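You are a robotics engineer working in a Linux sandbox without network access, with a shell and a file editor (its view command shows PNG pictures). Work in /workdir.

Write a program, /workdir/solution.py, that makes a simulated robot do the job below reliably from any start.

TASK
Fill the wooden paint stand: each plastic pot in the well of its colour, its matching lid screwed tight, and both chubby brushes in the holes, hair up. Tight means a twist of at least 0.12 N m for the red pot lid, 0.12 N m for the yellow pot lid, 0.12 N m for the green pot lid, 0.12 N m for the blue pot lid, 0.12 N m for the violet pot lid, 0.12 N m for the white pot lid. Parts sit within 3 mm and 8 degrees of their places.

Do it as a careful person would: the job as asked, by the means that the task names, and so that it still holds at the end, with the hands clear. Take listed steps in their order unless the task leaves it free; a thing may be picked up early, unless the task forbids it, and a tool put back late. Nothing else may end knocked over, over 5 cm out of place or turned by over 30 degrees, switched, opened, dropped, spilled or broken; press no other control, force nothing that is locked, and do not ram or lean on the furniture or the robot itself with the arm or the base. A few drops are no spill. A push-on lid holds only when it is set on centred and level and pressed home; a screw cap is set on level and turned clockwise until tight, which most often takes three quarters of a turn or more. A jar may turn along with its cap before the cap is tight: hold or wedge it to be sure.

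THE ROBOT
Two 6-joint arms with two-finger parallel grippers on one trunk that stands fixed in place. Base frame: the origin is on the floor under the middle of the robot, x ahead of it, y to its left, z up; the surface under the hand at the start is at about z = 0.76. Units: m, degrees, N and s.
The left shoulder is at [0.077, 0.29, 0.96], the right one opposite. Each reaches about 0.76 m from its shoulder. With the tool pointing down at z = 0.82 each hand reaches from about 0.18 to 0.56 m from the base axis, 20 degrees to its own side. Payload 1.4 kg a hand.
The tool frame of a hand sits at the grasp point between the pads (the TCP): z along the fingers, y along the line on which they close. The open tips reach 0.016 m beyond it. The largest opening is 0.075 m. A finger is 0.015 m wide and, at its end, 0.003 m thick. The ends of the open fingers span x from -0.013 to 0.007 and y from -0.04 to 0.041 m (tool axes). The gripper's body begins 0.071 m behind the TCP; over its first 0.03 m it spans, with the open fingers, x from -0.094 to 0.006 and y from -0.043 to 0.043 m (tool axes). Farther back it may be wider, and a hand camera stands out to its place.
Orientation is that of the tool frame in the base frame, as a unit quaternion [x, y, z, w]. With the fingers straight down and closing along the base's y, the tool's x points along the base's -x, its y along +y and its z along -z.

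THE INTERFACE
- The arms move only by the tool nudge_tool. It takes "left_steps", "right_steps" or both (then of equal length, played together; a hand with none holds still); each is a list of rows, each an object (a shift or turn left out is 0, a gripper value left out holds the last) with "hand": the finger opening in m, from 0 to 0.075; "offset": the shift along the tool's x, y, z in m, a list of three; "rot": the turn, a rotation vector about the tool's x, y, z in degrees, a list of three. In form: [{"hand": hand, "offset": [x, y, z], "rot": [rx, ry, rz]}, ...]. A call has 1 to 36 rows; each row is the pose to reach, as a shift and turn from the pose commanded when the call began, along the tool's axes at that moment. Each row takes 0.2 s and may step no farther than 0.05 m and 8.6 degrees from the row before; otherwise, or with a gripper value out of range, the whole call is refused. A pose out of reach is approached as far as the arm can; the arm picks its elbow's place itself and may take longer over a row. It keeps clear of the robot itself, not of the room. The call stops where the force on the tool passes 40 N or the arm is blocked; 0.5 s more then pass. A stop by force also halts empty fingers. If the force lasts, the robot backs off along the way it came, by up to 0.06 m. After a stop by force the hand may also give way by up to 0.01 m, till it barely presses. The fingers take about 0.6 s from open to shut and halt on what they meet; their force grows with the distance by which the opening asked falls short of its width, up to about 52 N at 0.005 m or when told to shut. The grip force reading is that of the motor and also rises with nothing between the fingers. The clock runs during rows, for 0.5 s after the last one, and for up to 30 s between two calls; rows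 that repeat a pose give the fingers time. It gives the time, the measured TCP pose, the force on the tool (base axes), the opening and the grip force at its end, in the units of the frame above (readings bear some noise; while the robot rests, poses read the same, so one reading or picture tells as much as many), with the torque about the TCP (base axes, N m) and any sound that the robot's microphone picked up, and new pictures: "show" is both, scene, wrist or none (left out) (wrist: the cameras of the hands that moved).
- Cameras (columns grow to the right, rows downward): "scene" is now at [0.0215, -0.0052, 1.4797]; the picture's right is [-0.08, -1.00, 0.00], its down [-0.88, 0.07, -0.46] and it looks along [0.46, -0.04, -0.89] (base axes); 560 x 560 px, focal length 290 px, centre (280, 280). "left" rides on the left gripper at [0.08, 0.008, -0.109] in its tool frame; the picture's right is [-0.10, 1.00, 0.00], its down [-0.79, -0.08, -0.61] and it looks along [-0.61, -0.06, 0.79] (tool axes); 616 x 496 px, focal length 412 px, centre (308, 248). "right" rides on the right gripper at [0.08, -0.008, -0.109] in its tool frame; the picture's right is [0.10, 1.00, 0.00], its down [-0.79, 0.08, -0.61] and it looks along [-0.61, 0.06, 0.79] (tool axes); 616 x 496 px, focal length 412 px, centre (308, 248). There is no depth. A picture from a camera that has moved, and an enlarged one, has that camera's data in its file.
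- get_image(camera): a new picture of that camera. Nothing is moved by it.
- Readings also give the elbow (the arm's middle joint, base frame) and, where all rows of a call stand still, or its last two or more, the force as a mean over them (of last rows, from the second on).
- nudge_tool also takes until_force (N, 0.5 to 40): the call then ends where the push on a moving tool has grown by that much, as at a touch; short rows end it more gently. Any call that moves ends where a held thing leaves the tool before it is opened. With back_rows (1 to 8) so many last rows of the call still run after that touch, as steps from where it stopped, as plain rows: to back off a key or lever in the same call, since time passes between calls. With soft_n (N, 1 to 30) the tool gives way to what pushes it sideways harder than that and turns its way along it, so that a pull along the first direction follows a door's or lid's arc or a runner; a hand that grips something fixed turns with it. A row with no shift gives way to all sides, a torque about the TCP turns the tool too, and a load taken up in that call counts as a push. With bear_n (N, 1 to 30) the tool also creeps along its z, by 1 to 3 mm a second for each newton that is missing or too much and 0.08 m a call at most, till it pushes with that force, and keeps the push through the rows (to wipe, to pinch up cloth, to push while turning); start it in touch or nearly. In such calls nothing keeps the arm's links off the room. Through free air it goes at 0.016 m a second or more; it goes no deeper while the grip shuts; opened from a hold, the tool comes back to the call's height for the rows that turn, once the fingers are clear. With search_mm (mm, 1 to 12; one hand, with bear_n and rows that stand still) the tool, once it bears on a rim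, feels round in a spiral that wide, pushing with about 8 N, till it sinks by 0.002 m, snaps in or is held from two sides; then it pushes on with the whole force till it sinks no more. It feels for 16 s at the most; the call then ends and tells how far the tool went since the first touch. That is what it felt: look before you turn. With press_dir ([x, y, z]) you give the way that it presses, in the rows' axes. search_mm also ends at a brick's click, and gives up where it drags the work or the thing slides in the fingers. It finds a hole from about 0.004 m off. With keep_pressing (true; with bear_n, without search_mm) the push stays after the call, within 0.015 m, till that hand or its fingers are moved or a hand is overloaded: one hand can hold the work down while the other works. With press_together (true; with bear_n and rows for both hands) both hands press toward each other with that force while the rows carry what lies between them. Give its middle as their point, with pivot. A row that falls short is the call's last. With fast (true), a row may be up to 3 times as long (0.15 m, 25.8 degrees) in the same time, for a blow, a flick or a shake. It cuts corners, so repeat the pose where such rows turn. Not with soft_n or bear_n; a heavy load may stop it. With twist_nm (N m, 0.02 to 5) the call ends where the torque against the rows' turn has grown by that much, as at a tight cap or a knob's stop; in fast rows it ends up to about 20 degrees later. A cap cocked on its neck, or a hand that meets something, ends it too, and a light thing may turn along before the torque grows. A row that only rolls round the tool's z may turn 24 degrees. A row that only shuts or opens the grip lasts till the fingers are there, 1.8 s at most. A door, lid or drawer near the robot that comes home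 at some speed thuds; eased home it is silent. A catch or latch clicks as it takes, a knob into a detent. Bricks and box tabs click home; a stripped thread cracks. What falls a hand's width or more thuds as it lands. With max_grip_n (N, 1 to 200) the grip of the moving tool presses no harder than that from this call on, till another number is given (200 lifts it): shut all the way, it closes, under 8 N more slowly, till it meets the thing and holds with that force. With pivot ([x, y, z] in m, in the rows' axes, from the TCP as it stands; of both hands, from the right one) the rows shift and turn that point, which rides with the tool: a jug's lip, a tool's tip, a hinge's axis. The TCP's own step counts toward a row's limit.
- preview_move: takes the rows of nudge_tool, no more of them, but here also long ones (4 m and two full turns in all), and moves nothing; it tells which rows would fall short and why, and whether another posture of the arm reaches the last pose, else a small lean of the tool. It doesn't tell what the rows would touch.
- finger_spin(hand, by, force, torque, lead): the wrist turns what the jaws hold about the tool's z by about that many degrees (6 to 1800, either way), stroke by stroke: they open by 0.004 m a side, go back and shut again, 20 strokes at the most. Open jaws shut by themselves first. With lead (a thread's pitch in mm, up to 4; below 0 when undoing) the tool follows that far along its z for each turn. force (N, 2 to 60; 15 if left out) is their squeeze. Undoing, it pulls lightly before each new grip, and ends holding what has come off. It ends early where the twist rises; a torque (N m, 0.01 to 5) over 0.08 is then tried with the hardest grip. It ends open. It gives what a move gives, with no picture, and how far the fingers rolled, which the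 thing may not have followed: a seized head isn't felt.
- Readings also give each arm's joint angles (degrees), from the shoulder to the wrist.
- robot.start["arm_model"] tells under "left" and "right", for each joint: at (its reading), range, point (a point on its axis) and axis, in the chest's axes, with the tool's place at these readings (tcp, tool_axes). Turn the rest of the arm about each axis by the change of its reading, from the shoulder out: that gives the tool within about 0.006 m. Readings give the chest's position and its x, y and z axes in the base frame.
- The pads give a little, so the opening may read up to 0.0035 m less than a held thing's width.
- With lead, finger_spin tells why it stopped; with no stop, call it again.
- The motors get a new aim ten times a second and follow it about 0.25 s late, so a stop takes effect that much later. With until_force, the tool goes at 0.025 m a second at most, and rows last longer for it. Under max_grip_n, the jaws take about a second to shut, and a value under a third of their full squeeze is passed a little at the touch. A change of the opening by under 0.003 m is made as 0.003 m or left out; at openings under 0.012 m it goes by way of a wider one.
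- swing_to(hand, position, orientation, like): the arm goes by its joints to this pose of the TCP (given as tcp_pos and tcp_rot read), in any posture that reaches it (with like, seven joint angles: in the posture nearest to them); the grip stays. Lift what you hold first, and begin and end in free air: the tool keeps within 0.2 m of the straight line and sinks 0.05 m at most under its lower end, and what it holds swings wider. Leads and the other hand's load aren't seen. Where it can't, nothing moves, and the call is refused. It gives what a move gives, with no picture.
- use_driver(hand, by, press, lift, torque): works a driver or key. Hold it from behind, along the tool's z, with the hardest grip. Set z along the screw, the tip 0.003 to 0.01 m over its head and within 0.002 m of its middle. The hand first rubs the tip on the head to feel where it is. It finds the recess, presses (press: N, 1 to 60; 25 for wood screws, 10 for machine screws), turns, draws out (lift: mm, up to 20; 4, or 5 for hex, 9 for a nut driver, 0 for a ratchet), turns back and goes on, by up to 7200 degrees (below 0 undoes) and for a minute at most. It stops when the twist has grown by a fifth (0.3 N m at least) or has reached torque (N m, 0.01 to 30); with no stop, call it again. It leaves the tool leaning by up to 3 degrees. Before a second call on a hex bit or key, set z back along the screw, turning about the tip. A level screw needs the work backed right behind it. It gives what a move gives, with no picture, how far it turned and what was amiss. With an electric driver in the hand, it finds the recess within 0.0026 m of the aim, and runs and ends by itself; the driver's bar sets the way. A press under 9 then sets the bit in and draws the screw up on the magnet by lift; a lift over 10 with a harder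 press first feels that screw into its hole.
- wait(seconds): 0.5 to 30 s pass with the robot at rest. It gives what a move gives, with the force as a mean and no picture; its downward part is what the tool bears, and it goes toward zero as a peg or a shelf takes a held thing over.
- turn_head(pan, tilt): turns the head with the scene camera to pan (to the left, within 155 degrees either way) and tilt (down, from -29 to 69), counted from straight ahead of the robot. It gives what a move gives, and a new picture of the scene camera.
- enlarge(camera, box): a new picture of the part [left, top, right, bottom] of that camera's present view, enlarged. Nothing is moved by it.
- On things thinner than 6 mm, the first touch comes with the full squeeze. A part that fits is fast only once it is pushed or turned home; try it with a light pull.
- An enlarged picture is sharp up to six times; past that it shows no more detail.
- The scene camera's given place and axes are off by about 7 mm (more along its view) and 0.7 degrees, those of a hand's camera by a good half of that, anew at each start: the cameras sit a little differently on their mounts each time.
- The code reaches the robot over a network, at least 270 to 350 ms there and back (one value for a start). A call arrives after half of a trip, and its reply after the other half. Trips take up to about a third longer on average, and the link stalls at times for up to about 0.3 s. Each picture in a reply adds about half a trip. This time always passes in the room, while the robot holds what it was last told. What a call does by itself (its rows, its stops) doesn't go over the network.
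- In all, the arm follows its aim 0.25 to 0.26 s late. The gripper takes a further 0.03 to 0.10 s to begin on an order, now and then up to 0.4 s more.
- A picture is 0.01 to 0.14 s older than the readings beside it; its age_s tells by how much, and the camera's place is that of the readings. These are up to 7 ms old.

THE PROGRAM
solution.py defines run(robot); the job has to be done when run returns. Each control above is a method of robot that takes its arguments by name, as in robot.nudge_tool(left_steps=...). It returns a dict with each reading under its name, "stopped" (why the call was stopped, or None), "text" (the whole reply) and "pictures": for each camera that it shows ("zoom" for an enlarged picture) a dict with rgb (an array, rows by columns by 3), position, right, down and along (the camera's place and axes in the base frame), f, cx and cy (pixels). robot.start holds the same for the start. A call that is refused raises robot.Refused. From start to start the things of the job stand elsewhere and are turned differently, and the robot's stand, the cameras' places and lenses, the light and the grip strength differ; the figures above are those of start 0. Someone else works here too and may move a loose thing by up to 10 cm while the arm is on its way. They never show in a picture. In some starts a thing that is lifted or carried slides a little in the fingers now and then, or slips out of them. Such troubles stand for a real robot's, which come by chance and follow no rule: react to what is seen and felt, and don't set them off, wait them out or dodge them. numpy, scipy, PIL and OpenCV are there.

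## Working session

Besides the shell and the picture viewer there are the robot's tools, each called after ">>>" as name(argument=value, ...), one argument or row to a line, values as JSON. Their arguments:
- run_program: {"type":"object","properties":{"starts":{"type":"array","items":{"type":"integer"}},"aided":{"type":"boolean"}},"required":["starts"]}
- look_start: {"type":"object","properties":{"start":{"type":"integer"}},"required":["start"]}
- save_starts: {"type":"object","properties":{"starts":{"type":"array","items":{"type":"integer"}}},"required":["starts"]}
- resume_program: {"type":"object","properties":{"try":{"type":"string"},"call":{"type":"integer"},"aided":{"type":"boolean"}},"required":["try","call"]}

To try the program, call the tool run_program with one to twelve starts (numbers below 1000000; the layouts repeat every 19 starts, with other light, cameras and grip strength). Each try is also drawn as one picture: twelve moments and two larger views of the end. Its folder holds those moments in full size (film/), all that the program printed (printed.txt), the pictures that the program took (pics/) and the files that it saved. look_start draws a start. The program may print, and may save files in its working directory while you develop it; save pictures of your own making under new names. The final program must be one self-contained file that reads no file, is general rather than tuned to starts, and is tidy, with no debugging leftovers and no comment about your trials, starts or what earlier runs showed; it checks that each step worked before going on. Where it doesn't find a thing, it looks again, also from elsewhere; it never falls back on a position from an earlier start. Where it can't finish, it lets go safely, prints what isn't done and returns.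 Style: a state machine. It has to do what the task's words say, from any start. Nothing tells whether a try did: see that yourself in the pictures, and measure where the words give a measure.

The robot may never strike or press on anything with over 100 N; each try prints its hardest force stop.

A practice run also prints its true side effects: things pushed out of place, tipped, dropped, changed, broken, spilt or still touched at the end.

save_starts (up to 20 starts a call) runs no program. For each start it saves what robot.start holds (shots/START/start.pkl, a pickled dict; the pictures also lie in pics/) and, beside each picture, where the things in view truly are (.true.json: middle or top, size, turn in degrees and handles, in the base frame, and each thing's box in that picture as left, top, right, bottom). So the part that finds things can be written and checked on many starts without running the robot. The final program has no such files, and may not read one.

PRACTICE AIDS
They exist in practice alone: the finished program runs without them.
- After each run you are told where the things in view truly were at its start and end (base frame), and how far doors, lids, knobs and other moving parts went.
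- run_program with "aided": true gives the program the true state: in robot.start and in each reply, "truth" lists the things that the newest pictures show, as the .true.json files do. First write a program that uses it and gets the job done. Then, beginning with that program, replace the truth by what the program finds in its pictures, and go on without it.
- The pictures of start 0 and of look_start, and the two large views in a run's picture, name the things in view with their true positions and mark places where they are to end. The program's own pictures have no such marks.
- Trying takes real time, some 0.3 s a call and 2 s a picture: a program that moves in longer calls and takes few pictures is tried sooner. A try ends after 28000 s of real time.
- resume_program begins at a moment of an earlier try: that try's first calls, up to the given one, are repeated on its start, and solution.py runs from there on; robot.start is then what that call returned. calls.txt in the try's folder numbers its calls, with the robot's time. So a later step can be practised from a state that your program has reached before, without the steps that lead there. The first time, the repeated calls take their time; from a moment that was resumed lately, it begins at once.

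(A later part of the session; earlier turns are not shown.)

```bash
cd /workdir && cat job.py | sed -n 1,520p
```

```text
from see import *

# ---------------------------------------------------------------- what is known of the table

STRIP_HALF = 0.12
USUAL_MERIT = {'pot': 0.88, 'lid': 0.92, 'jar': 0.86, 'brush': 0.84}


def credit(thing, merit):
    """Above 0 where a match in a wide view is good enough to be believed."""
    return merit - USUAL_MERIT[thing.kind] + 0.26


def stands_at(thing, spot):
    return norm(thing.pose[:3, 3] - spot[:3, 3]) < 0.02 and angle(thing.pose[:3, 2], Z) < 10


class Table:
    """The stand and the things of the job. The bench is the place where the stand was first seen."""

    def __init__(self, stand):
        self.bench = self.stand = stand
        self.paints = {colour: [Thing('pot', colour, None), Thing('lid', colour, None)] for colour in WELLS}
        self.brushes = [Thing('brush', 'chubby', None) for _ in HOLES]
        self.rests = {}

    def things(self):
        return [thing for group in (*self.paints.values(), self.brushes) for thing in group]

    def placed(self, *but):
        return [thing for thing in self.things() if thing.pose is not None and thing not in but]

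    def block(self):
        """The stand as a solid."""
        return Solid(apply(self.stand, box((*-STAND_HALF, TABLE - STAND_TOP), (*STAND_HALF, 0))))

    def obstacles(self, *but):
        """The trunk, the stand, whatever lies beyond the things of the job, the brushes' rests and those things."""
        farthest = max([0.09] + [apply(inv(self.bench), thing.pose[:3, 3])[0] for thing in self.placed()])
        clutter = Solid(apply(self.bench, box((farthest + 0.045, -0.7, -0.03), (0.7, 0.7, 0.012))))
        return [TRUNK, self.block(), clutter, *(rest for pair in self.rests.values() for rest in pair), *self.placed(*but)]

    def may_be_propped(self, thing, place):
        """Whether a thing can lie on rests at a place: only a brush does, where one was first seen."""
        gaps = [rest.distance(place[:3, 3]) for pair in self.rests.values() for rest in pair]
        return thing.kind == 'brush' and (len(self.rests) < len(self.brushes) or min(gaps) < 0.03)

    def floor_under(self, view, thing, place):
        """The height of what a thing rests on: the stand, a wooden board, rests on that or, also if it leans, the table."""
        if (np.abs(apply(inv(self.stand), place[:3, 3])[:2]) < STAND_HALF).all():
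            return STAND_TOP
        around = circle(0.03, BOARD) + place[:3, 3] * [1, 1, 0]
        off_stand = self.block().distance(view.at_height(around, STAND_TOP)) > 0.003
        wood, table = (view.sample(view.like(paint), view.pixels(around[None]))[0, off_stand].sum() for paint in ('wood', 'table'))
        if wood < max(table, 8) or askew(place) > 9:
            return TABLE
        return ON_RESTS - thing.radius if self.may_be_propped(thing, place) else BOARD

    def note(self, thing, place):
        """Records where a thing rests; under a brush that lies high there are two wooden rests."""
        thing.pose = place
        if place is not None and self.may_be_propped(thing, place) and abs(place[2, 3] - ON_RESTS) < 0.007:
            frame = pose(np.array([place[:3, 2], np.cross(Z, place[:3, 2]), Z]).T, place[:3, 3] * [1, 1, 0])
            rest = box((-0.005, -0.015, TABLE), (0.005, 0.015, 0.782))
            self.rests[thing] = [Solid(apply(frame, rest + x * X)) for x in (-0.061, 0.019)]

    def taken(self, point, *but):
        """Whether a known thing is at a point."""
        return any(thing.distance(point) < 0.006 for thing in self.placed(*but))

    def homes(self, thing):
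        """The places in the stand that are meant for a thing."""
        if thing.kind == 'brush':
            return [self.stand @ shift([*hole, -SIZES['brush'][1] - HOLE_DEPTH]) for hole in HOLES]
        return [self.stand @ shift([*WELLS[thing.colour], -SIZES['pot'][1] - WELL_DEPTH])]

    def strip(self):
        """Places on the free strip of the table between the boards, and how handy each is."""
        front = np.clip(0.26 - self.bench[0, 3], -0.135, -0.115)
        xs, ys = front + np.arange(0, 0.21, 0.04), np.linspace(-STRIP_HALF, STRIP_HALF, 25)
        ways = np.array(list(product(xs, ys, [TABLE - STAND_TOP])))
        places = self.bench @ shift(ways)
        free = self.block().distance(places[:, :3, 3] + 0.01 * Z) > 0.035
        return places[free], front - ways[free, 0]

    def spot(self, thing, wanted_y):
        """A pose for a thing to stand on the free strip."""
        places, handy = self.strip()
        places = places @ shift(-SIZES[thing.kind][1] * Z)
        room = np.min([other.distance(places[:, :3, 3]) for other in self.placed(thing)], 0, initial=1)
        return places[(handy + 10 * np.minimum(room, 0.075) - np.abs(places[:, 1, 3] - wanted_y)).argmax()]


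# ---------------------------------------------------------------- the job

LID_SET, LID_TIGHT, NECK_DEPTH = 0.019, 0.015, 0.006
TABLE_TURN, AIR_TURN = 520, 150
STOP_TWIST, SLIP_TWIST = 0.42, 0.27
PLANTED_MERIT, HELD_MERIT = 0.45, 0.35
CLOSE_MERIT = {'pot': 0.52, 'lid': 0.58, 'jar': 0.44, 'brush': 0.5}
SURE_MERIT = {'pot': 0.55, 'lid': 0.84, 'jar': 0.5}
PUSH = np.linspace(0.1, 1, 8)[:, None] * [0, 0, -3.5]
RUB = PUSH[-1] + (np.sin(np.radians(np.arange(45, 361, 45)))[:, None] * circle(1.8, 0, 6)[:3, None]).reshape(-1, 3)
BESIDE = 0.002 * np.array([(0, 0), (0, 0), (1, 0), (-1, 0), (0, 1), (0, -1)])
PATIENCE = 12
HEAD_LEEWAY = spread(0.01, [0.7, 0.7, 1.4])
TOP_TILTS, SIDE_TILTS = (0, 15, 30, 45, 55), (30, 45, 60, 75, 90)
CLEAR_SIGHT = np.array([-0.3, 0, 0.95])
CALIBRATION_VIEWS = [(0, 0, 0, 0.27), (70, 15, 60, 0.24), (0, 25, 0, 0.21),
                     (-70, 15, -60, 0.24), (0, 15, 90, 0.19), (20, 15, -90, 0.19)]


class Job:
    def __init__(self, robot):
        self.robot = robot
        readings = dict(robot.start)
        self.arms = left, right = [Arm(robot, side, readings) for side in ('left', 'right')]
        left.other, right.other = right, left
        self.cameras = {name: Camera(robot, name) for name in ('scene', 'left', 'right')}
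        self.table = self.head = self.task = None
        self.calibrated, self.covered, self.tight, self.done = set(), set(), set(), {}
        self.troubles, self.barren, self.widths = Counter(), [], {'pot': [], 'lid': []}
        self.dice = np.random.default_rng(0)

    def holder(self, thing):
        return next((arm for arm in self.arms if arm.load is thing), None)

    def obstacles(self, arm):
        """What an arm has to keep clear of, the other arm included."""
        for each in self.arms:
            if each.load:
                each.load.pose = each.load_pose
        return (self.table.obstacles(arm.load) if self.table else [TRUNK]) + arm.other.solids()

    def travel(self, arm, goal):
        arm.travel(arm.way_to(goal, self.obstacles(arm)))

    def park(self, arm):
        arm.park(self.obstacles(arm))

    def park_both(self):
        """An empty hand goes first, unless only the other one has a free way."""
        for arm in sorted(self.arms, key=lambda arm: (arm.way_to_rest(self.obstacles(arm)) is None, arm.load is not None)):
            self.park(arm)

    def varied(self, merits):
        """The merits, shaken up after trouble so that another way gets its turn."""
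        return merits + 0.12 * min(self.troubles[self.task], 4) * self.dice.random(merits.shape)

    # ------------------------------------------------------------ looking

    def view(self, name, camera, around, arms, parts):
        """A view, enlarged around some points, in which some arms and parts hide what lies behind them."""
        depth = 1 if around is None else apply(inv(camera), around.mean(0))[2] + 0.005
        limbs = [filled(part, 0.008) for arm in arms for part in arm.parts()]
        limbs = [points[(0.02 < ahead) & (ahead < depth)] for points in limbs for ahead in [apply(inv(camera), points)[:, 2]]]
        return self.cameras[name].view(camera, around, [part for part in parts + limbs if len(part) > 2])

    def look(self, arm, around=None):
        arm.settle()
        return self.view(arm.side, arm.camera, around, [arm.other], arm.parts()[:5])

    def look_down(self, around):
        return self.view('scene', self.head, around, self.arms, [TRUNK.corners])

    def look_at(self, arm, thing, margin):
        return self.look(arm, (apply(thing.pose, thing.outline())[:, None] + circle(margin, 0, 4)).reshape(-1, 3))

    def go_over(self, arm, point, yaw, lean, toward, height):
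        """Brings a camera over a point, or as near as the arm can."""
        root = arm.model.root[:3, 3]
        bearing = np.degrees(np.arctan2(*(point - root)[1::-1]))
        tool = spin(bearing + toward) @ spin(-lean, Y) @ spin(yaw - toward) @ pose(DOWN)
        sight = apply(tool, unit(CLEAR_SIGHT))
        tool = shift(point + sight * height / sight[2] - apply(tool, arm.model.mount[:3, 3])) @ tool
        while arm.model.margin(tool) < 4 and norm(tool[:2, 3] - root[:2]) > 0.2:
            tool[:2, 3] += 0.01 * unit(root[:2] - tool[:2, 3])
        self.travel(arm, tool)

    def way_to_see(self, arm, thing, points, eye, near, tilts, spent=()):
        """A way, if any, to see some points at a thing from another side than an eye does, with the arm close to a pose.

        It shuns the sides from which spent eyes have looked.
        """
        target, mount, ways, obstacles = points.mean(0), arm.model.mount, directions(tilts, 15), self.obstacles(arm)
        sight = pose(along(CLEAR_SIGHT, np.zeros(3))[:3, :3], mount[:3, 3])
        tools = along(-ways, target)[:, None] @ SPINS[::2] @ shift(-0.21 * Z) @ inv(sight)
        open_air = in_sight(points, target + 0.21 * ways, [obstacle for obstacle in obstacles if obstacle is not thing])
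        seen = open_air[:, None] * self.cameras[arm.side].shows(mount, hand_parts(arm.opening)[:5], apply(inv(tools), points))
        across = np.cross(ways, thing.pose[:3, 2])
        if thing.kind == 'brush':
            apart = 90 - np.abs(90 - angle(across, np.cross(eye - target, thing.pose[:3, 2])))
            sides = ramp(apart, 10, 55) * ramp(norm(across), 0.4, 0.85)
        else:
            sides = ramp(angle(ways, eye - target), 10, 38) * ramp(norm(across), 0, 0.45)
        for other in spent:
            sides -= 1.5 * ramp(angle(across, np.cross(other - target, thing.pose[:3, 2])), 25, 10)
        merits = self.varied(4 * seen.mean(-1) + 2 * sides[:, None] - 0.3 * norm(arm.model.joints(tools) - arm.model.joints(near)))
        usable = (arm.model.margin(tools) > 4) & (seen.mean(-1) > 0.4)
        tools, merits = tools[usable], merits[usable]
        for first in range(0, len(tools), 100):
            batch = np.argsort(-merits)[first:first + 100]
            room = arm.room(tools[batch], obstacles, BOARD, 0.04)
            best = np.argsort(-merits[batch] - 0.7 * ramp(room, 0.022, 0.04))
            for tool in tools[batch][best][room[best] > 0.022][:8]:
                path = arm.way_to(tool, obstacles, 0.014)
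                if path is not None:
                    return path

    def anchor(self, view):
        """How far a view's camera is off, by the stand that it shows; None if that is not where it should be."""
        seen = find_stand(view, self.table.stand, 0.03, spread(0.003, [0.3, 0.3, 0.6]))
        if seen is not None and norm(seen[:3, 3] - self.table.stand[:3, 3]) < 0.015:
            return self.table.stand @ inv(seen)

    def missed(self, thing):
        """Forgets a thing that a close look does not show, unless it is felt in a hand; gives the trouble."""
        if not self.holder(thing):
            self.barren.append(Thing(thing.kind, thing.colour, thing.pose))
            thing.pose = None
        return Trouble(f'the {thing} is not seen where it should be')

    def find_resting(self, views, thing):
        """Updates where a thing rests, if close views show it; tells whether they do."""
        place, merit = find_again(views, thing)
        for mate in self.table.paints.get(thing.colour, []):
            if mate is not thing and not self.holder(mate) and merit < 0.8:
                mates_place, mates_merit = find_on(views, mate, [thing.mark], thing.bottom())
                if mates_merit > max(merit + 0.18, 0.75):
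                    mate.pose, thing.pose = mates_place, None
                    raise Trouble(f'what was taken for the {thing} is the {mate}')
        if merit < CLOSE_MERIT[thing.kind]:
            return False
        place = right_way_up(views[0], place) if thing.kind == 'lid' else place
        stands = thing.kind != 'brush' and angle(place[:3, 2], Z) < 7
        self.table.note(thing, aligned(thing.pose, shift(place[:3, 3]) if stands else place))
        return True

    def find_held(self, views, holder, leeway, fan=93):
        """Updates where a thing is in a hand, if close views show it; gives the merit, 0 if they do not."""
        thing = holder.load
        holder.check_grip(thing)
        place, merit = find_near(views, thing, holder.load_pose, leeway, holder.tool, fan)
        if merit < HELD_MERIT:
            return 0
        thing.pose = aligned(holder.load_pose, place)
        return merit

    def measure_load(self, arm):
        """Checks the grip and sees how the load sits in it; in doubt, or if it is seen end on, the other hand looks how it leans.

        A brush lies in line with the hand's camera, which cannot tell how it has turned.
        """
        thing, helper, shifts = arm.load, arm.other, [0.002, 0.001, 0.002]
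        arm.check_grip(thing)
        thing.pose = arm.load_pose
        if thing.kind == 'brush':
            return
        view = self.look_at(arm, thing, 0.01)
        merit = self.find_held([view], arm, spread(shifts, [1, 5, 1]))
        place, axis = thing.pose, thing.pose[:3, 2]
        end_on = abs(angle(axis, view.eye - place[:3, 3]) - 90) > 70
        if merit < SURE_MERIT[thing.kind] or angle(axis, arm.load_pose[:3, 2]) > 10 or end_on:
            path = self.way_to_see(helper, thing, thing.spots(), view.eye, helper.tool, SIDE_TILTS)
            if path is not None:
                helper.travel(path)
                if self.find_held([self.look_at(helper, thing, 0.025), view], arm, spread(0.005, 3)):
                    arm.grip = inv(arm.tool) @ thing.pose
                    self.find_held([view], arm, spread(shifts, 1), fan=1)
                    place = thing.pose
                self.park(helper)
        thing.pose, arm.grip = place, inv(arm.tool) @ place

    def pot_hangs_on(self, arm):
        """Sees if the lid in a hand has taken hold of its pot and lifted it; then the load is a jar."""
        lid = Thing('lid', arm.load.colour, arm.load_pose)
        pot = Thing('pot', lid.colour, lid.pose @ shift(-(LID_SET + LID_TIGHT) / 2 * Z))
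        view = self.look_at(arm, pot, 0.015).behind([lid])
        guesses = lid.pose @ along(directions([0, 5], 4), np.zeros(3)) @ inv(lid.pose) @ pot.pose
        if max(fit([view], looks_of(pot), guess, spread(0.001, 2), reach=0.002)[1] for guess in guesses) < 0.55:
            return False
        arm.grip = arm.grip @ shift(-LID_TIGHT * Z)
        arm.load = Thing('jar', lid.colour, arm.load_pose)
        self.table.paints[lid.colour] = [arm.load]
        return True

    def views_of_brush(self, arm, brush, home, eye, exact=True):
        """Two views of an upright brush and its hole: from another side than an eye's, and from a third.

        They are set right by the stand; unless they have to be exact, they also serve if it is hidden.
        """
        hole = home[:3, 3] * [1, 1, 0] + STAND_TOP * Z
        stand_end = apply(self.table.stand, box((-0.06, -0.115, 0.002), (0.06, -0.08, 0.002))[::2])
        handle = apply(brush.pose, np.linspace(-0.05, 0.03, 6)[:, None] * Z)
        points, views, spent = np.r_[handle, hole + circle(0.025, 0.002, 4), stand_end], [], []
        for _ in range(5):
            arm.travel(self.way_to_see(arm, brush, points, eye, arm.tool, (35, 45, 55, 65), spent))
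            view = self.look(arm, hole + box((-0.07, -0.07, -0.01), (0.07, 0.07, 0.13)))
            spent.append(view.eye)
            error = self.anchor(view.behind([*self.done, brush]))
            if error is not None:
                view.camera = error @ view.camera
            if error is not None or not exact:
                views.append(view.of(brush, self.done))
                eye = view.eye
            if len(views) == 2:
                self.park(arm)
                return views
        raise Trouble('the stand is not where it was')

    def review(self, view):
        """Forgets the things in the stand that a view no longer shows as well as they were seen there."""
        for thing, merit in list(self.done.items()):
            if find_home([view.of(thing, self.done)], thing, thing.pose)[1] < merit - 0.15:
                print(f'trouble: the {thing} has left its place')
                del self.done[thing]
                thing.pose = None

    def confirm(self, areas):
        """Confirms the things where they were, in views of level areas; forgets those that are gone."""
        table = self.table
        planted = [brush for brush in table.placed() if brush.kind == 'brush' and brush.pose[2, 2] > 0.9]
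        for thing in table.placed(*self.done, *planted, *(arm.load for arm in self.arms)):
            view = min(areas, key=lambda area: norm(area[1].mean(0) - thing.pose[:3, 3]))[0]
            place, merit = find_at(view, thing, thing.mark, table.floor_under, thing.pose)
            table.note(thing, place if credit(thing, merit) > 0.03 else None)

    def search(self, areas):
        """Seeks the things whose places are not known, in views of level areas."""
        for colour, group in self.table.paints.items():
            lost = [thing for thing in group if thing.pose is None]
            if colour in self.covered and len(lost) == len(group):
                kinds = ['jar'] if colour in self.tight else ['jar', 'pot', 'lid']
                found = self.candidates(areas, [Thing(kind, colour, None) for kind in kinds])
                if found:
                    kinds = ['jar'] if max(found, key=found.get).kind == 'jar' else ['pot', 'lid']
                    group[:] = lost = [Thing(kind, colour, None) for kind in kinds]
            self.assign(lost, areas)
        self.assign([brush for brush in self.table.brushes if brush.pose is None], areas)

    def candidates(self, areas, sought):
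        """Matches for things of one colour where no known thing is, and how believable each is."""
        found = {}
        for (view, corners), kind in product(areas, sorted({thing.kind for thing in sought})):
            for seed in seeds(view, Thing(kind, sought[0].colour, None), corners.min(0), corners.max(0)):
                if not self.table.taken(seed):
                    thing = Thing(kind, sought[0].colour, None)
                    thing.pose, merit = find_at(view, thing, seed, self.table.floor_under)
                    if credit(thing, merit) > 0 and not any(map(thing.overlaps, self.table.placed())):
                        doubt = sum(str(other) == str(thing) and other.distance(thing.pose[:3, 3]) < 0.02 for other in self.barren)
                        found[thing] = credit(thing, merit) - 0.12 * doubt
        return {thing: belief for thing, belief in found.items() if belief > 0}

    def assign(self, lost, areas):
        """Gives one or two lost things the matches that are the most believable together."""
        found, kinds = self.candidates(areas, lost), Counter(thing.kind for thing in lost)
        choices = [*combinations(found, 1), *((a, b) for a, b in combinations(found, 2) if not a.overlaps(b))]
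        choices = [matches for matches in choices if not Counter(match.kind for match in matches) - kinds]
        for match in max(choices, key=lambda matches: sum(map(found.get, matches)), default=()):
            self.table.note(next(thing for thing in lost if thing.kind == match.kind and thing.pose is None), match.pose)

    # ------------------------------------------------------------ getting a thing into the right grip

    def rate_at(self, arm, thing, place, grasps, *but):
        """Merit of each grasp, at each spin, of a thing that stands at a place."""
        on_strip = abs(apply(inv(self.table.bench), place[:3, 3])[1]) < STRIP_HALF + 0.005
        floor = TABLE if on_strip else np.clip(Thing(thing.kind, None, place).bottom(), TABLE, BOARD)
        return rate(arm.model, place @ SPINS @ grasps[:, None], thing.opening, self.table.obstacles(thing, *but), floor)

    def rate_load(self, arm, place, *but):
        return self.rate_at(arm, arm.load, place, inv(arm.grip)[None], *but)[0]

    def take(self, arm, thing, tool, find, tilts):
        """Looks at a thing from two sides and grips it close to a planned pose, unless the looks disagree."""
        grasp, back = inv(thing.pose) @ tool, shift(-APPROACH * Z)

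        def turned():
            return angle((thing.pose @ grasp)[:3, :3].T, tool[:3, :3].T).max()

        arm.set_opening(thing.opening)
        arm.travel(self.way_to_see(arm, thing, thing.spots(), apply(tool @ back, arm.model.mount[:3, 3]), tool @ back, tilts))
        aside = [view for view in [self.look_at(arm, thing, 0.025)] if find([view])]
        if turned() > 25:
            return False
        seen = thing.pose
        self.travel(arm, arm.within_reach(pose(tool[:3, :3], apply(seen, grasp[:3, 3])) @ back))
        if not find([self.look_at(arm, thing, 0.012 if aside else 0.025), *aside]):
            raise self.missed(thing)
        if aside and norm((thing.pose - seen)[:3, 3]) > 0.025:
            thing.pose = seen
            return False
        if turned() > 12 or (not self.holder(thing) and (thing.pose @ grasp)[2, 3] < tool[2, 3] - 0.006):
            return False
        goal = arm.within_reach(thing.pose @ grasp)
        arm.glide(goal @ shift(-0.035 * Z), 0.02)
        arm.glide(goal)
        arm.shut_on(thing)
        return True

    def pick_up(self, thing, prospects):
        grasps, merits = GRASPS[thing.kind]
        eyes = apply(thing.pose @ SPINS @ grasps[:, None], CAMERA_FROM_TOOL - APPROACH * Z)
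        seen = in_sight(thing.spots(), eyes.reshape(-1, 3), [TRUNK, *self.table.placed(thing)]).mean(1).reshape(eyes.shape[:2])
        totals = [self.rate_at(arm, thing, thing.pose, grasps) + (merits + prospects[arm])[:, None] for arm in self.arms]
        totals = self.varied(totals + 1.5 * seen)
        if not np.isfinite(totals.max()):
            self.missed(thing)
            raise Trouble(f'no hand can get at the {thing}')
        side, grasp, spun = np.unravel_index(totals.argmax(), totals.shape)
        arm, tool = self.arms[side], thing.pose @ SPINS[spun] @ grasps[grasp]
        self.park(arm.other)
        if self.take(arm, thing, tool, lambda views: self.find_resting(views, thing), TOP_TILTS):
            self.feel_end(arm)
            arm.move(shift(0.04 * Z) @ arm.aim, 0.008)
            self.measure_load(arm)

    def feel_end(self, arm):
        """The ends of the white jar look alike, but a lid is wider than a pot."""
        thing = arm.load
        if arm.holds_ends:
            return
        if thing.kind in self.widths:
            self.widths[thing.kind].append(arm.opening)
        elif thing.colour == 'white':
            by_lid = arm.opening > np.mean([np.median(widths) for widths in self.widths.values()])
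            if by_lid != (apply(inv(arm.grip), 0.009 * Z)[2] > 0.004):
                arm.grip = arm.grip @ pose(DOWN, sum(SIZES['jar'][1:]) * Z)

    def meet(self, giver, prospects, sweep=0):
        """The free hand grips what the other one holds, in the air, where that one can turn it through a sweep."""
        taker, thing = giver.other, giver.load
        grasps, merits = GRASPS[thing.kind]
        merits, spins = merits + prospects, SPINS[::2]
        held = inv(giver.grip)
        solids = [Solid(apply(held, part)) for part in hand_parts(giver.opening)]
        tools = (spins @ grasps[np.isfinite(merits), None]).reshape(-1, 4, 4)
        gaps = np.min([clearance(tools @ shift(-back * Z), hand_outline(opening), solids, -1)
                       for back, opening in ((0, giver.opening), (0, thing.opening), (0.03, thing.opening))], 0)
        merits = np.repeat(merits[np.isfinite(merits)], len(spins)) + np.where(gaps > 0.003, 2 * ramp(gaps, 0, 0.012), -np.inf)
        best = np.argsort(-merits)[:60]
        tools, merits = tools[best], merits[best]
        x, obstacles = self.table.bench[0, 3], self.table.obstacles(thing)
        points = np.array(list(product((x - 0.12, x - 0.06, x), (-0.03, 0, 0.03), (0.87, 0.9, 0.94, 0.98, 1.03))))
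        places = (along(directions(range(0, 181, 30), 30), points[:, None])[:, :, None] @ spins).reshape(-1, 4, 4)
        swept = spin(-np.arange(0, sweep + 1, 30.0)) @ held
        for tool in swept:
            places = places[(giver.model.margin(places @ tool) > 3) & (apply(places @ tool, WRIST_FROM_TOOL)[:, 2] > 0.88)]
        for tool in swept:
            places = places[giver.room(places @ tool, obstacles, BOARD) > 0.015]
        aims = places[:, None] @ tools
        wrists = apply(aims, WRIST_FROM_TOOL)
        margins = np.minimum(taker.model.margin(aims), giver.model.margin(places[:, None] @ swept).min(1, keepdims=True))
        behind = taker.model.margin(aims @ shift(-APPROACH * Z))
        apart = taker.sign * (wrists - apply(places @ held, WRIST_FROM_TOOL)[:, None])[..., 1]
        ease = ramp(margins, 3, 12) + ramp(behind, -4, 1) + ramp(apart, 0.1, 0.35)
        totals = self.varied(merits + 2 * ease - 4 * ramp(places[:, None, 2, 3], 0.85, 1.03) ** 2)
        totals[(margins < 3) | (behind < -4) | (apart < 0.12) | (wrists[..., 2] < 0.88)] = -np.inf
        for i, j in zip(*np.unravel_index(np.argsort(-totals, axis=None)[:1000], totals.shape)):
            way = aims[i, j] @ shift([0 * Z, -APPROACH * Z])
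            if np.isfinite(totals[i, j]) and taker.room(way, obstacles, BOARD).min() > 0.018:
                if taker.room(way, [Solid(part) for part in link_parts(giver.model.frames(places[i] @ held), BERTH)]).min() > 0.01:
                    break
        else:
            raise Trouble(f'the hands cannot meet at the {thing}')
        self.park(taker)
        self.travel(giver, places[i] @ held)
        thing.pose = giver.load_pose
        leeway = spread(0.005, 3)
        if not self.take(taker, thing, thing.pose @ tools[j], lambda views: self.find_held(views, giver, leeway), SIDE_TILTS):
            giver.grip = inv(giver.tool) @ thing.pose
            raise Trouble(f'the {thing} has turned in the {giver.side} hand')

    def hover(self, arm, goal, *but, height=HOVER, unveil=False):
        """Brings the load over a goal, a brush from the side; gives the goal, spun to suit.

        To unveil the goal, the load keeps as far aside as it takes for the hand's camera to see past it.
        """
        tools = goal @ SPINS @ inv(arm.grip)
        merits = self.rate_load(arm, goal, *but) - 0.03 * norm(arm.model.joints(tools) - arm.joints)
        best = self.varied(merits + np.abs(tools[:, 1, 2]) * (arm.load.kind == 'brush')).argmax()
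        down = (tools[best] @ arm.model.mount)[:3, 1]
        aside = unveil * max(0.034 - 0.06 * down[2], 0) * unit(down * [1, 1, 0])
        self.park(arm.other)
        self.travel(arm, shift(height * Z + aside) @ tools[best])
        return goal @ SPINS[best]

    def set_down(self, arm, goal):
        goal = self.hover(arm, goal, height=0.025)
        self.measure_load(arm)
        if not arm.load_upright:
            raise Trouble(f'the {arm.load} has turned in the {arm.side} hand')
        arm.glide(shift(0.003 * Z) @ aligned(arm.load_pose, goal) @ inv(arm.grip))
        arm.press(0.008)
        arm.release()

    def bring(self, thing, goal, *but):
        """Gets a thing into a hand that can set it at a goal, by way of the table or the other hand if need be."""
        grasps = GRASPS[thing.kind][0]
        for _ in range(7):
            holder = self.holder(thing)
            if holder and not holder.holds_hair and self.rate_load(holder, goal, *but).max() > 0.5:
                return holder
            spot = self.table.spot(thing, 0)
            final = {arm: self.rate_at(arm, thing, goal, grasps, *but).max(1) for arm in self.arms}
            staged = thing.kind == 'brush' or (not holder and stands_at(thing, spot))
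            interim = {arm: -np.inf if staged else self.rate_at(arm, thing, spot, grasps).max(1) for arm in self.arms}
            leaves_top_free = grasps[:, 2, 2] * (thing.kind != 'brush') - 30 * grasps[:, 2, 3] * (thing.kind == 'pot')
            prospects = {arm: np.maximum(2 * final[arm] - 0.5, np.maximum(interim[arm], leaves_top_free - 3)) for arm in self.arms}
            if not holder:
                self.pick_up(thing, prospects)
            elif holder.holds_ends:
                self.put_aside()
            elif not staged and self.rate_load(holder, spot).max() > 0.5:
                self.set_down(holder, spot)
            else:
                self.meet(holder, prospects[holder.other])
                holder.release()
                self.park(holder)
                self.measure_load(holder.other)
        raise Trouble(f'no grip on the {thing} suits its place')
```

```bash
cd /workdir && cat job.py | sed -n 520,900p
```

```text
        raise Trouble(f'no grip on the {thing} suits its place')

    def land(self, arm, goal):
        """Brings the load's foot to a pose; the joints stick and slip, so that may take several approaches."""
        foot = SIZES[arm.load.kind][1] * Z
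        for count in range(4):
            if count:
                arm.move(shift(0.016 * Z) @ arm.aim, 0.005)
            arm.glide(goal @ inv(arm.grip), 0.005)
            if norm((apply(arm.load_pose, foot) - apply(goal, foot))[:2]) < 0.0009:
                break

    def insert(self, arm, goal, depth, beside):
        """Lowers the load to a goal of which the last depth lies in or over another part; tells if it went home, else lifts it.

        It aims beside the goal by so much along the line of sight, which pictures tell worst, and across it.
        """
        if arm.holds_hair or not arm.load_upright:
            return False
        goal, ahead = aligned(arm.load_pose, goal), unit(arm.camera[:3, 2] * [1, 1, 0])

        def height():
            return arm.load_pose[2, 3] - goal[2, 3]

        self.land(arm, shift(beside @ [ahead, np.cross(Z, ahead)] + (depth + 0.004) * Z) @ goal)
        arm.press(height() - depth + 0.005)
        touch = arm.aim
        arm.bear(touch, PUSH)
        if depth > NECK_DEPTH and height() > depth - 0.004:
            arm.bear(touch, RUB)
        if height() < depth - 0.002:
            arm.move(shift(-(depth + 0.003) * Z) @ touch, 0.0025)
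        arm.check_grip(arm.load)
        if -0.007 < height() < min(depth / 3, 0.005):
            return True
        arm.move(shift(0.025 * Z) @ touch, 0.005)
        return False

    def twirl(self, arm, lid, stroke, grasp):
        """Turns a lid in strokes, pressing so that its pot stays; a jar that turns as a whole soon walks off."""
        turned, first = 0, lid.pose
        while True:
            arm.glide(lid.pose @ stroke[0] @ grasp, 0.006)
            arm.shut_on(lid)
            held, centre = inv(lid.pose @ stroke[0]) @ arm.tool, shift(arm.load_pose[:3, 3])
            arm.press(0.025)
            for part in np.array_split(stroke[1:], (len(stroke) + 8) // 10):
                arm.go(shift(-0.028 * Z) @ centre @ part @ held)
                turned += STROKE_STEP * len(part)
                lid.pose = shift(arm.load_pose[:3, 3])
                if turned > TABLE_TURN or (turned > 150 and norm((lid.pose - first)[:2, 3]) > 0.012):
                    return arm.move(arm.tool, 0.005)
            arm.move(arm.tool, 0.005)
            arm.load = None
            arm.set_opening(lid.opening)
            arm.go(shift(0.012 * Z) @ lid.pose @ stroke[::-1] @ grasp)

    def wring(self, arm, helper):
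        """Turns a lid through one stroke while the helper holds the pot and feels the twist; tells if it came tight."""
        helper.settle()
        axis, start, idle = arm.load_pose, arm.aim, helper.torque
        turned, twists = 0, [0]
        while turned < AIR_TURN:
            turned += 3 if twists[-1] < SLIP_TWIST else 1.5
            arm.go([axis @ spin(-turned) @ inv(axis) @ start])
            helper.check_grip(helper.load)
            twists.append(abs(helper.torque - idle))
            if twists[-1] > STOP_TWIST or min(twists[-10:]) > SLIP_TWIST:
                return True
        arm.set_opening(helper.load.opening)
        arm.go(axis @ spin(np.arange(-turned, 10, STROKE_STEP)) @ inv(axis) @ start)
        arm.glide(axis @ inv(arm.grip))
        arm.set_opening(0)
        arm.check_grip(helper.load)
        return False

    # ------------------------------------------------------------ states: each gives the next one

    def set_up(self):
        """Finds the stand, whose place sets the frame of all later measures."""
        self.park_both()
        pan, tilt = [(0, 60), (15, 52), (-15, 66)][self.troubles[None] % 3]
        head = camera_pose(self.robot.turn_head(pan=pan, tilt=tilt)['pictures']['scene'])
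        middle = shift([0.48, 0, STAND_TOP])
        view = self.cameras['scene'].view(head, apply(middle, box((-0.23, -0.25, 0), (0.23, 0.25, 0))))
        rough = spot_stand(view, middle, 0.3, range(-30, 31, 6))
        self.cameras['scene'].balance(view, rough)
        seen = find_stand(view, rough, 0.03, HEAD_LEEWAY)
        if seen is None:
            raise Trouble('the stand is not seen')
        stand = aligned(seen, shift(view.at_height(seen[:3, 3], STAND_TOP)))
        self.table, self.head = Table(stand), stand @ inv(seen) @ head
        return self.survey

    def survey(self):
        """Looks the table over with the head."""
        self.park_both()
        for arm in self.arms:
            if arm.load and arm.load.kind == 'lid' and arm.load.colour in self.covered:
                self.pot_hangs_on(arm)
        table = self.table
        corners = [apply(table.bench, box((-0.2, y - 0.2, 0), (0.16, y + 0.2, 0))) for y in (0, 0.36, -0.36)]
        areas = [(self.look_down(around), around) for around in corners]
        seen = find_stand(areas[0][0], table.stand, 0.12, HEAD_LEEWAY)
        if seen is not None:
            stand = aligned(seen, shift(areas[0][0].at_height(seen[:3, 3], STAND_TOP)))
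            if norm(apply(stand, circle(0.1)) - apply(table.stand, circle(0.1))).max() > 0.003:
                for thing in self.done:
                    thing.pose = stand @ inv(table.stand) @ thing.pose
                table.stand = stand
            self.review(areas[0][0])
        self.confirm(areas)
        self.search(areas)
        return self.calibrate if len(self.calibrated) < 2 else self.choose

    def calibrate(self):
        """Learns an arm's errors from pictures of the stand."""
        arm = next(arm for arm in self.arms if arm not in self.calibrated)
        stand, joints, cameras, miss = self.table.stand, [], [], 1
        arm.model.errors = arm.model.MEAN
        for way in CALIBRATION_VIEWS:
            self.go_over(arm, stand[:3, 3] + 0.02 * Y, *way)
            view = self.look(arm)
            rough = spot_stand(view, stand, 0.05, range(-9, 10, 3))
            self.cameras[arm.side].balance(view, rough)
            seen = find_stand(view, rough, 0.05, spread(0.01, [5, 5, 10]))
            if seen is not None:
                joints.append(arm.joints)
                cameras.append(stand @ inv(seen) @ view.camera)
                miss = arm.model.learn(np.array(joints), np.array(cameras))
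        if len(joints) < 5 or miss > 0.003:
            raise Trouble(f'the {arm.side} arm does not agree with its camera')
        self.calibrated.add(arm)
        self.park(arm)
        return self.calibrate if len(self.calibrated) < 2 else self.choose

    def undone(self):
        """The tasks that are left: colours, then brushes."""
        colours = [colour for colour, group in self.table.paints.items() if group[0] not in self.done]
        return colours + [brush for brush in self.table.brushes if brush not in self.done]

    def choose(self):
        """Keeps to a task through three troubles, then tries the others first; standing brushes would be in the way."""
        tasks = [task for task in self.undone() if self.troubles[task] < PATIENCE]
        self.task = min(tasks, key=lambda task: self.troubles[task] // 3 + 1.5 * (task not in WELLS), default=None)
        group = self.table.paints.get(self.task, [self.task])
        if any(arm.load and arm.load not in group for arm in self.arms):
            return self.put_aside
        if self.task is None:
            return None
        if any(thing.pose is None for thing in group):
            return self.seek
        if self.task in self.table.brushes:
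            planted = any(norm(self.task.pose - home).max() < 1e-6 for home in self.table.homes(self.task))
            return self.inspect_brush if planted else self.plant_brush
        return self.seat_jar if self.task in self.tight else self.stage_pot

    def seek(self):
        """Looks for missing things farther out with the head, then from the hands."""
        table = self.table
        for arm, way in [(None, 0), *product(self.arms, [(-0.08, 0.04), (0.08, 0.04), (0.08, 0.3), (-0.1, 0.3)])]:
            if arm is None:
                middles = product((-0.05, 0.25), (-0.55, -0.18, 0.18, 0.55), [0])
                corners = [apply(table.bench, middle + box((-0.2, -0.2, 0), (0.2, 0.2, 0))) for middle in middles]
                self.search([(self.look_down(around), around) for around in corners])
            elif not arm.load:
                middle = apply(table.bench, [way[0], way[1] * arm.sign, 0])
                self.park(arm.other)
                self.go_over(arm, middle, 0, 15, 0, 0.29)
                self.search([(self.look(arm), middle + box((-0.16, -0.2, 0), (0.16, 0.2, 0)))])
            missing = [str(thing) for thing in table.paints.get(self.task, [self.task]) if thing.pose is None]
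            if not missing:
                return self.choose
        self.troubles[self.task] += 2
        self.barren.clear()
        for mate in table.paints.get(self.task, []):
            if mate.pose is not None:
                self.missed(mate)
        raise Trouble('not found: ' + ', '.join(missing))

    def stage_pot(self):
        """Stands the pot where a hand can turn a lid on it."""
        pot, *lid = self.table.paints[self.task]
        spot = self.table.spot(pot, -0.04)
        if self.holder(pot) or not stands_at(pot, spot):
            if lid and self.holder(lid[0]):
                return self.put_aside
            self.set_down(self.bring(pot, spot), spot)
        return self.set_lid if lid else self.screw_lid

    def set_lid(self):
        pot, lid = self.table.paints[self.task]
        for beside in BESIDE:
            goal = shift(pot.pose[:3, 3] + LID_SET * Z)
            arm = self.bring(lid, goal, pot)
            self.hover(arm, goal, pot, unveil=True)
            self.measure_load(arm)
            if self.task in self.covered and self.pot_hangs_on(arm):
                return self.stage_pot
            view = self.look(arm, apply(pot.pose, pot.outline() * 1.7)).behind([lid])
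            if not self.find_resting([view], pot):
                raise self.missed(pot)
            if angle(pot.pose[:3, 2], Z) > 30:
                raise Trouble(f'the {pot} does not stand')
            pot.pose = find_standing(view, pot)
            self.covered.add(self.task)
            if self.insert(arm, shift(pot.pose[:3, 3] + LID_SET * Z), NECK_DEPTH, beside):
                arm.release()
                self.table.paints[self.task] = [Thing('jar', self.task, shift([*lid.pose[:2, 3], pot.pose[2, 3]]))]
                return self.screw_lid
        raise Trouble(f'the {lid} does not go onto its pot')

    def screw_lid(self):
        """Screws the lid most of the way on, and sees that the pot comes along when it is lifted."""
        jar = self.table.paints[self.task][0]
        lid = Thing('lid', jar.colour, shift(jar.pose[:3, 3] + LID_SET * Z))
        grasp = pose(DOWN, 0.0115 * Z)
        strokes = {arm: arm.stroke(lid.pose, grasp, self.table.obstacles(jar)) for arm in self.arms}
        arm = max(self.arms, key=lambda arm: min(len(strokes[arm]), 36) - 5 * norm(arm.tool[:3, 3] - lid.pose[:3, 3]))
        stroke = strokes[arm]
        if len(stroke) < 12:
            raise Trouble(f'no hand can turn the {lid}')
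        self.park(arm.other)
        arm.set_opening(lid.opening)
        tool = lid.pose @ stroke[0] @ grasp
        self.travel(arm, shift(0.045 * Z) @ tool)
        place, merit = find_near([self.look_at(arm, lid, 0.015)], lid, lid.pose, spread([0.01, 0.01, 0.002], 3), tool)
        if merit < CLOSE_MERIT['lid']:
            raise Trouble(f'the {lid} is not on its pot')
        lid.pose = shift(place[:3, 3])
        self.twirl(arm, lid, stroke, grasp)
        arm.move(shift(0.05 * Z) @ arm.aim, 0.006)
        if not self.pot_hangs_on(arm):
            self.table.paints[self.task] = [Thing('pot', jar.colour, shift([*lid.pose[:2, 3], jar.pose[2, 3]])), lid]
            raise Trouble(f'the {lid} has not taken hold')
        self.measure_load(arm)
        return self.tighten_lid

    def tighten_lid(self):
        """One hand holds the pot from below and feels the twist while the other turns the lid."""
        jar = self.table.paints[self.task][0]
        arm, grasps = self.holder(jar), GRASPS['jar'][0]
        helper = arm.other
        self.meet(arm, np.where((grasps[:, 2, 2] > 0.999) & (grasps[:, 2, 3] < 0), 0, -np.inf), AIR_TURN)
        tight = any(self.wring(arm, helper) for _ in range(4))
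        helper.release()
        self.park(helper)
        if not tight:
            raise Trouble(f'the {jar.colour} lid does not come tight')
        self.tight.add(self.task)
        self.measure_load(arm)
        return self.seat_jar

    def seat_jar(self):
        jar = self.table.paints[self.task][0]
        home = self.table.homes(jar)[0]
        for beside in BESIDE:
            arm = self.bring(jar, home)
            self.hover(arm, home)
            self.measure_load(arm)
            error = self.anchor(self.look(arm).behind([jar, *self.done]))
            if error is None:
                raise Trouble('the stand is not where it was')
            if self.insert(arm, inv(error) @ home, WELL_DEPTH, beside):
                arm.release()
                jar.pose = home
                return self.inspect_jar
        raise Trouble(f'the {jar} does not go into its well')

    def inspect_jar(self):
        """Sees with the head, the hands clear, that the jar stands in its well."""
        jar = self.table.paints[self.task][0]
        self.park_both()
        view = self.look_down(apply(jar.pose, jar.outline() * 1.3)).of(jar, self.done)
        merit = find_home([view], jar, jar.pose)[1]
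        if merit < (0.66 if jar.colour == 'white' else 0.48):
            raise Trouble(f'the {jar} is not seen in its well')
        self.done[jar] = merit
        return self.survey

    def plant_brush(self):
        """The other hand looks how the brush hangs over its hole and, before it is let go, that it has gone in."""
        brush, foot = self.task, SIZES['brush'][1] * Z
        home = next(home for home in self.table.homes(brush) if not self.table.taken(home[:3, 3], brush))
        for beside in BESIDE:
            arm = self.bring(brush, home)
            spun = self.hover(arm, home, height=HOLE_DEPTH + 0.035)
            arm.glide(shift((HOLE_DEPTH + 0.018) * Z) @ spun @ inv(arm.grip))
            brush.pose = expected = arm.load_pose
            if not self.find_held(self.views_of_brush(arm.other, brush, home, arm.camera[:3, 3]), arm, spread(0.003, 3)):
                raise self.missed(brush)
            arm.grip = inv(arm.tool) @ brush.pose
            if norm(apply(brush.pose, foot) - apply(expected, foot)) > 0.008 or not self.insert(arm, home, HOLE_DEPTH, beside):
                continue
            upright = shift((apply(arm.load_pose, foot) - apply(home, foot)) * [1, 1, 0]) @ aligned(arm.load_pose, home)
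            arm.glide(upright @ inv(arm.grip))
            place, merit = find_home(self.views_of_brush(arm.other, brush, home, arm.camera[:3, 3], exact=False), brush, home)
            if merit > PLANTED_MERIT and norm((place - home)[:2, 3]) < 0.006:
                arm.release()
                brush.pose = home
                return self.inspect_brush
            arm.move(shift((HOLE_DEPTH + 0.025) * Z) @ arm.aim, 0.005)
        raise Trouble(f'the {brush} does not go into its hole')

    def inspect_brush(self):
        """Sees from two sides that the brush stands upright in its hole."""
        brush, home = self.task, self.task.pose
        for arm in self.arms[::-1]:
            self.park(arm.other)
            place, merit = find_home(self.views_of_brush(arm, brush, home, self.head[:3, 3]), brush, home)
            if merit > PLANTED_MERIT and norm((place - home)[:2, 3]) < 0.0025:
                self.done[brush] = PLANTED_MERIT
                return self.survey
        brush.pose = place if merit > PLANTED_MERIT else None
        raise Trouble(f'the {brush} does not stand upright in its hole')

    def recover(self):
        """Lets go of what is not properly held, and draws the hands away from what they stand around and from each other."""
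        for arm in sorted(self.arms, key=lambda arm: (arm.fits(arm.load), arm.grip[2, 2] < 0) if arm.load else (True, True)):
            thing, tips = arm.load, apply(arm.tool, 0.01 * Z)
            if thing and not arm.fits(thing):
                arm.load = None
                thing.pose = thing.pose if self.holder(thing) else None
                arm.withdraw(thing.opening)
            elif thing and (arm.other.load is thing or thing not in self.table.things()):
                arm.release()
            elif not thing and self.table and any(other.distance(tips) < 0.012 for other in self.table.placed()):
                arm.withdraw(min(max(arm.opening + 0.012, 0.028), 0.075))
        for arm in sorted(self.arms, key=lambda arm: arm.load is not None):
            arm.shy_off(self.obstacles(arm))
        return self.survey if self.table else self.set_up

    def put_aside(self):
        """Sets down what a hand holds on the free strip, standing or lying as its grip allows."""
        arm = next(arm for arm in self.arms if arm.load)
        thing = arm.load
        strip, handy = self.table.strip()
        lying = shift(thing.radius * Z) @ spin(np.array([0.0, 180, 90, 270])) @ spin(90.0, Y)
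        standing = shift(-SIZES[thing.kind][1] * Z)
        stances = {'brush': lying[2:], 'lid': [standing, standing @ pose(DOWN)]}.get(thing.kind, [standing, *lying])
        places = (strip[::3, None] @ np.array(stances)).reshape(-1, 4, 4)
        rooms = clearance(places, thing.outline(), self.table.obstacles(thing), 0, 0.04)
        merits = 10 * rooms + (handy[::3, None] - 0.02 * np.arange(len(stances))).ravel() - 0.1 * np.abs(places[:, 1, 3])
        for drop, i in product((0.001, 0.006, 0.012, 0.02, 0.03), np.argsort(-merits)):
            goal = shift(drop * Z) @ places[i]
            if rooms[i] > 0.01 and np.isfinite(self.rate_load(arm, goal).max()):
                arm.move(self.hover(arm, goal, height=0.025) @ inv(arm.grip), 0.005)
                arm.release()
                return self.survey
        raise Trouble(f'there is no place to put the {thing} down')

    def give_up(self):
        """Lowers what the hands still hold as far as there is room, and lets it go."""
        for arm in self.arms:
            if arm.load:
                way = shift(-np.arange(0.004, 0.4, 0.004)[:, None] * Z) @ arm.aim
                blocked = np.cumsum(arm.room(way, self.obstacles(arm)) <= 0) > 0
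                arm.move(np.r_[[arm.aim], way[~blocked]][-1], 0.005)
                arm.release()

    def run(self, state):
        """Goes from state to state; after trouble, a refused call or a fit that breaks down, it recovers while there is hope."""
        while state:
            try:
                state = state()
            except (Trouble, self.robot.Refused, ValueError) as trouble:
                print('trouble:', trouble)
                self.troubles[self.task] += 1
                excess = self.troubles[self.task] - PATIENCE
                state = self.recover if excess < 4 else self.give_up if excess < 7 else None
        for task in self.undone() if self.table else ['the stand was not found']:
            print('not done:', task)


def run(robot):
    job = Job(robot)
    job.run(job.set_up)
```

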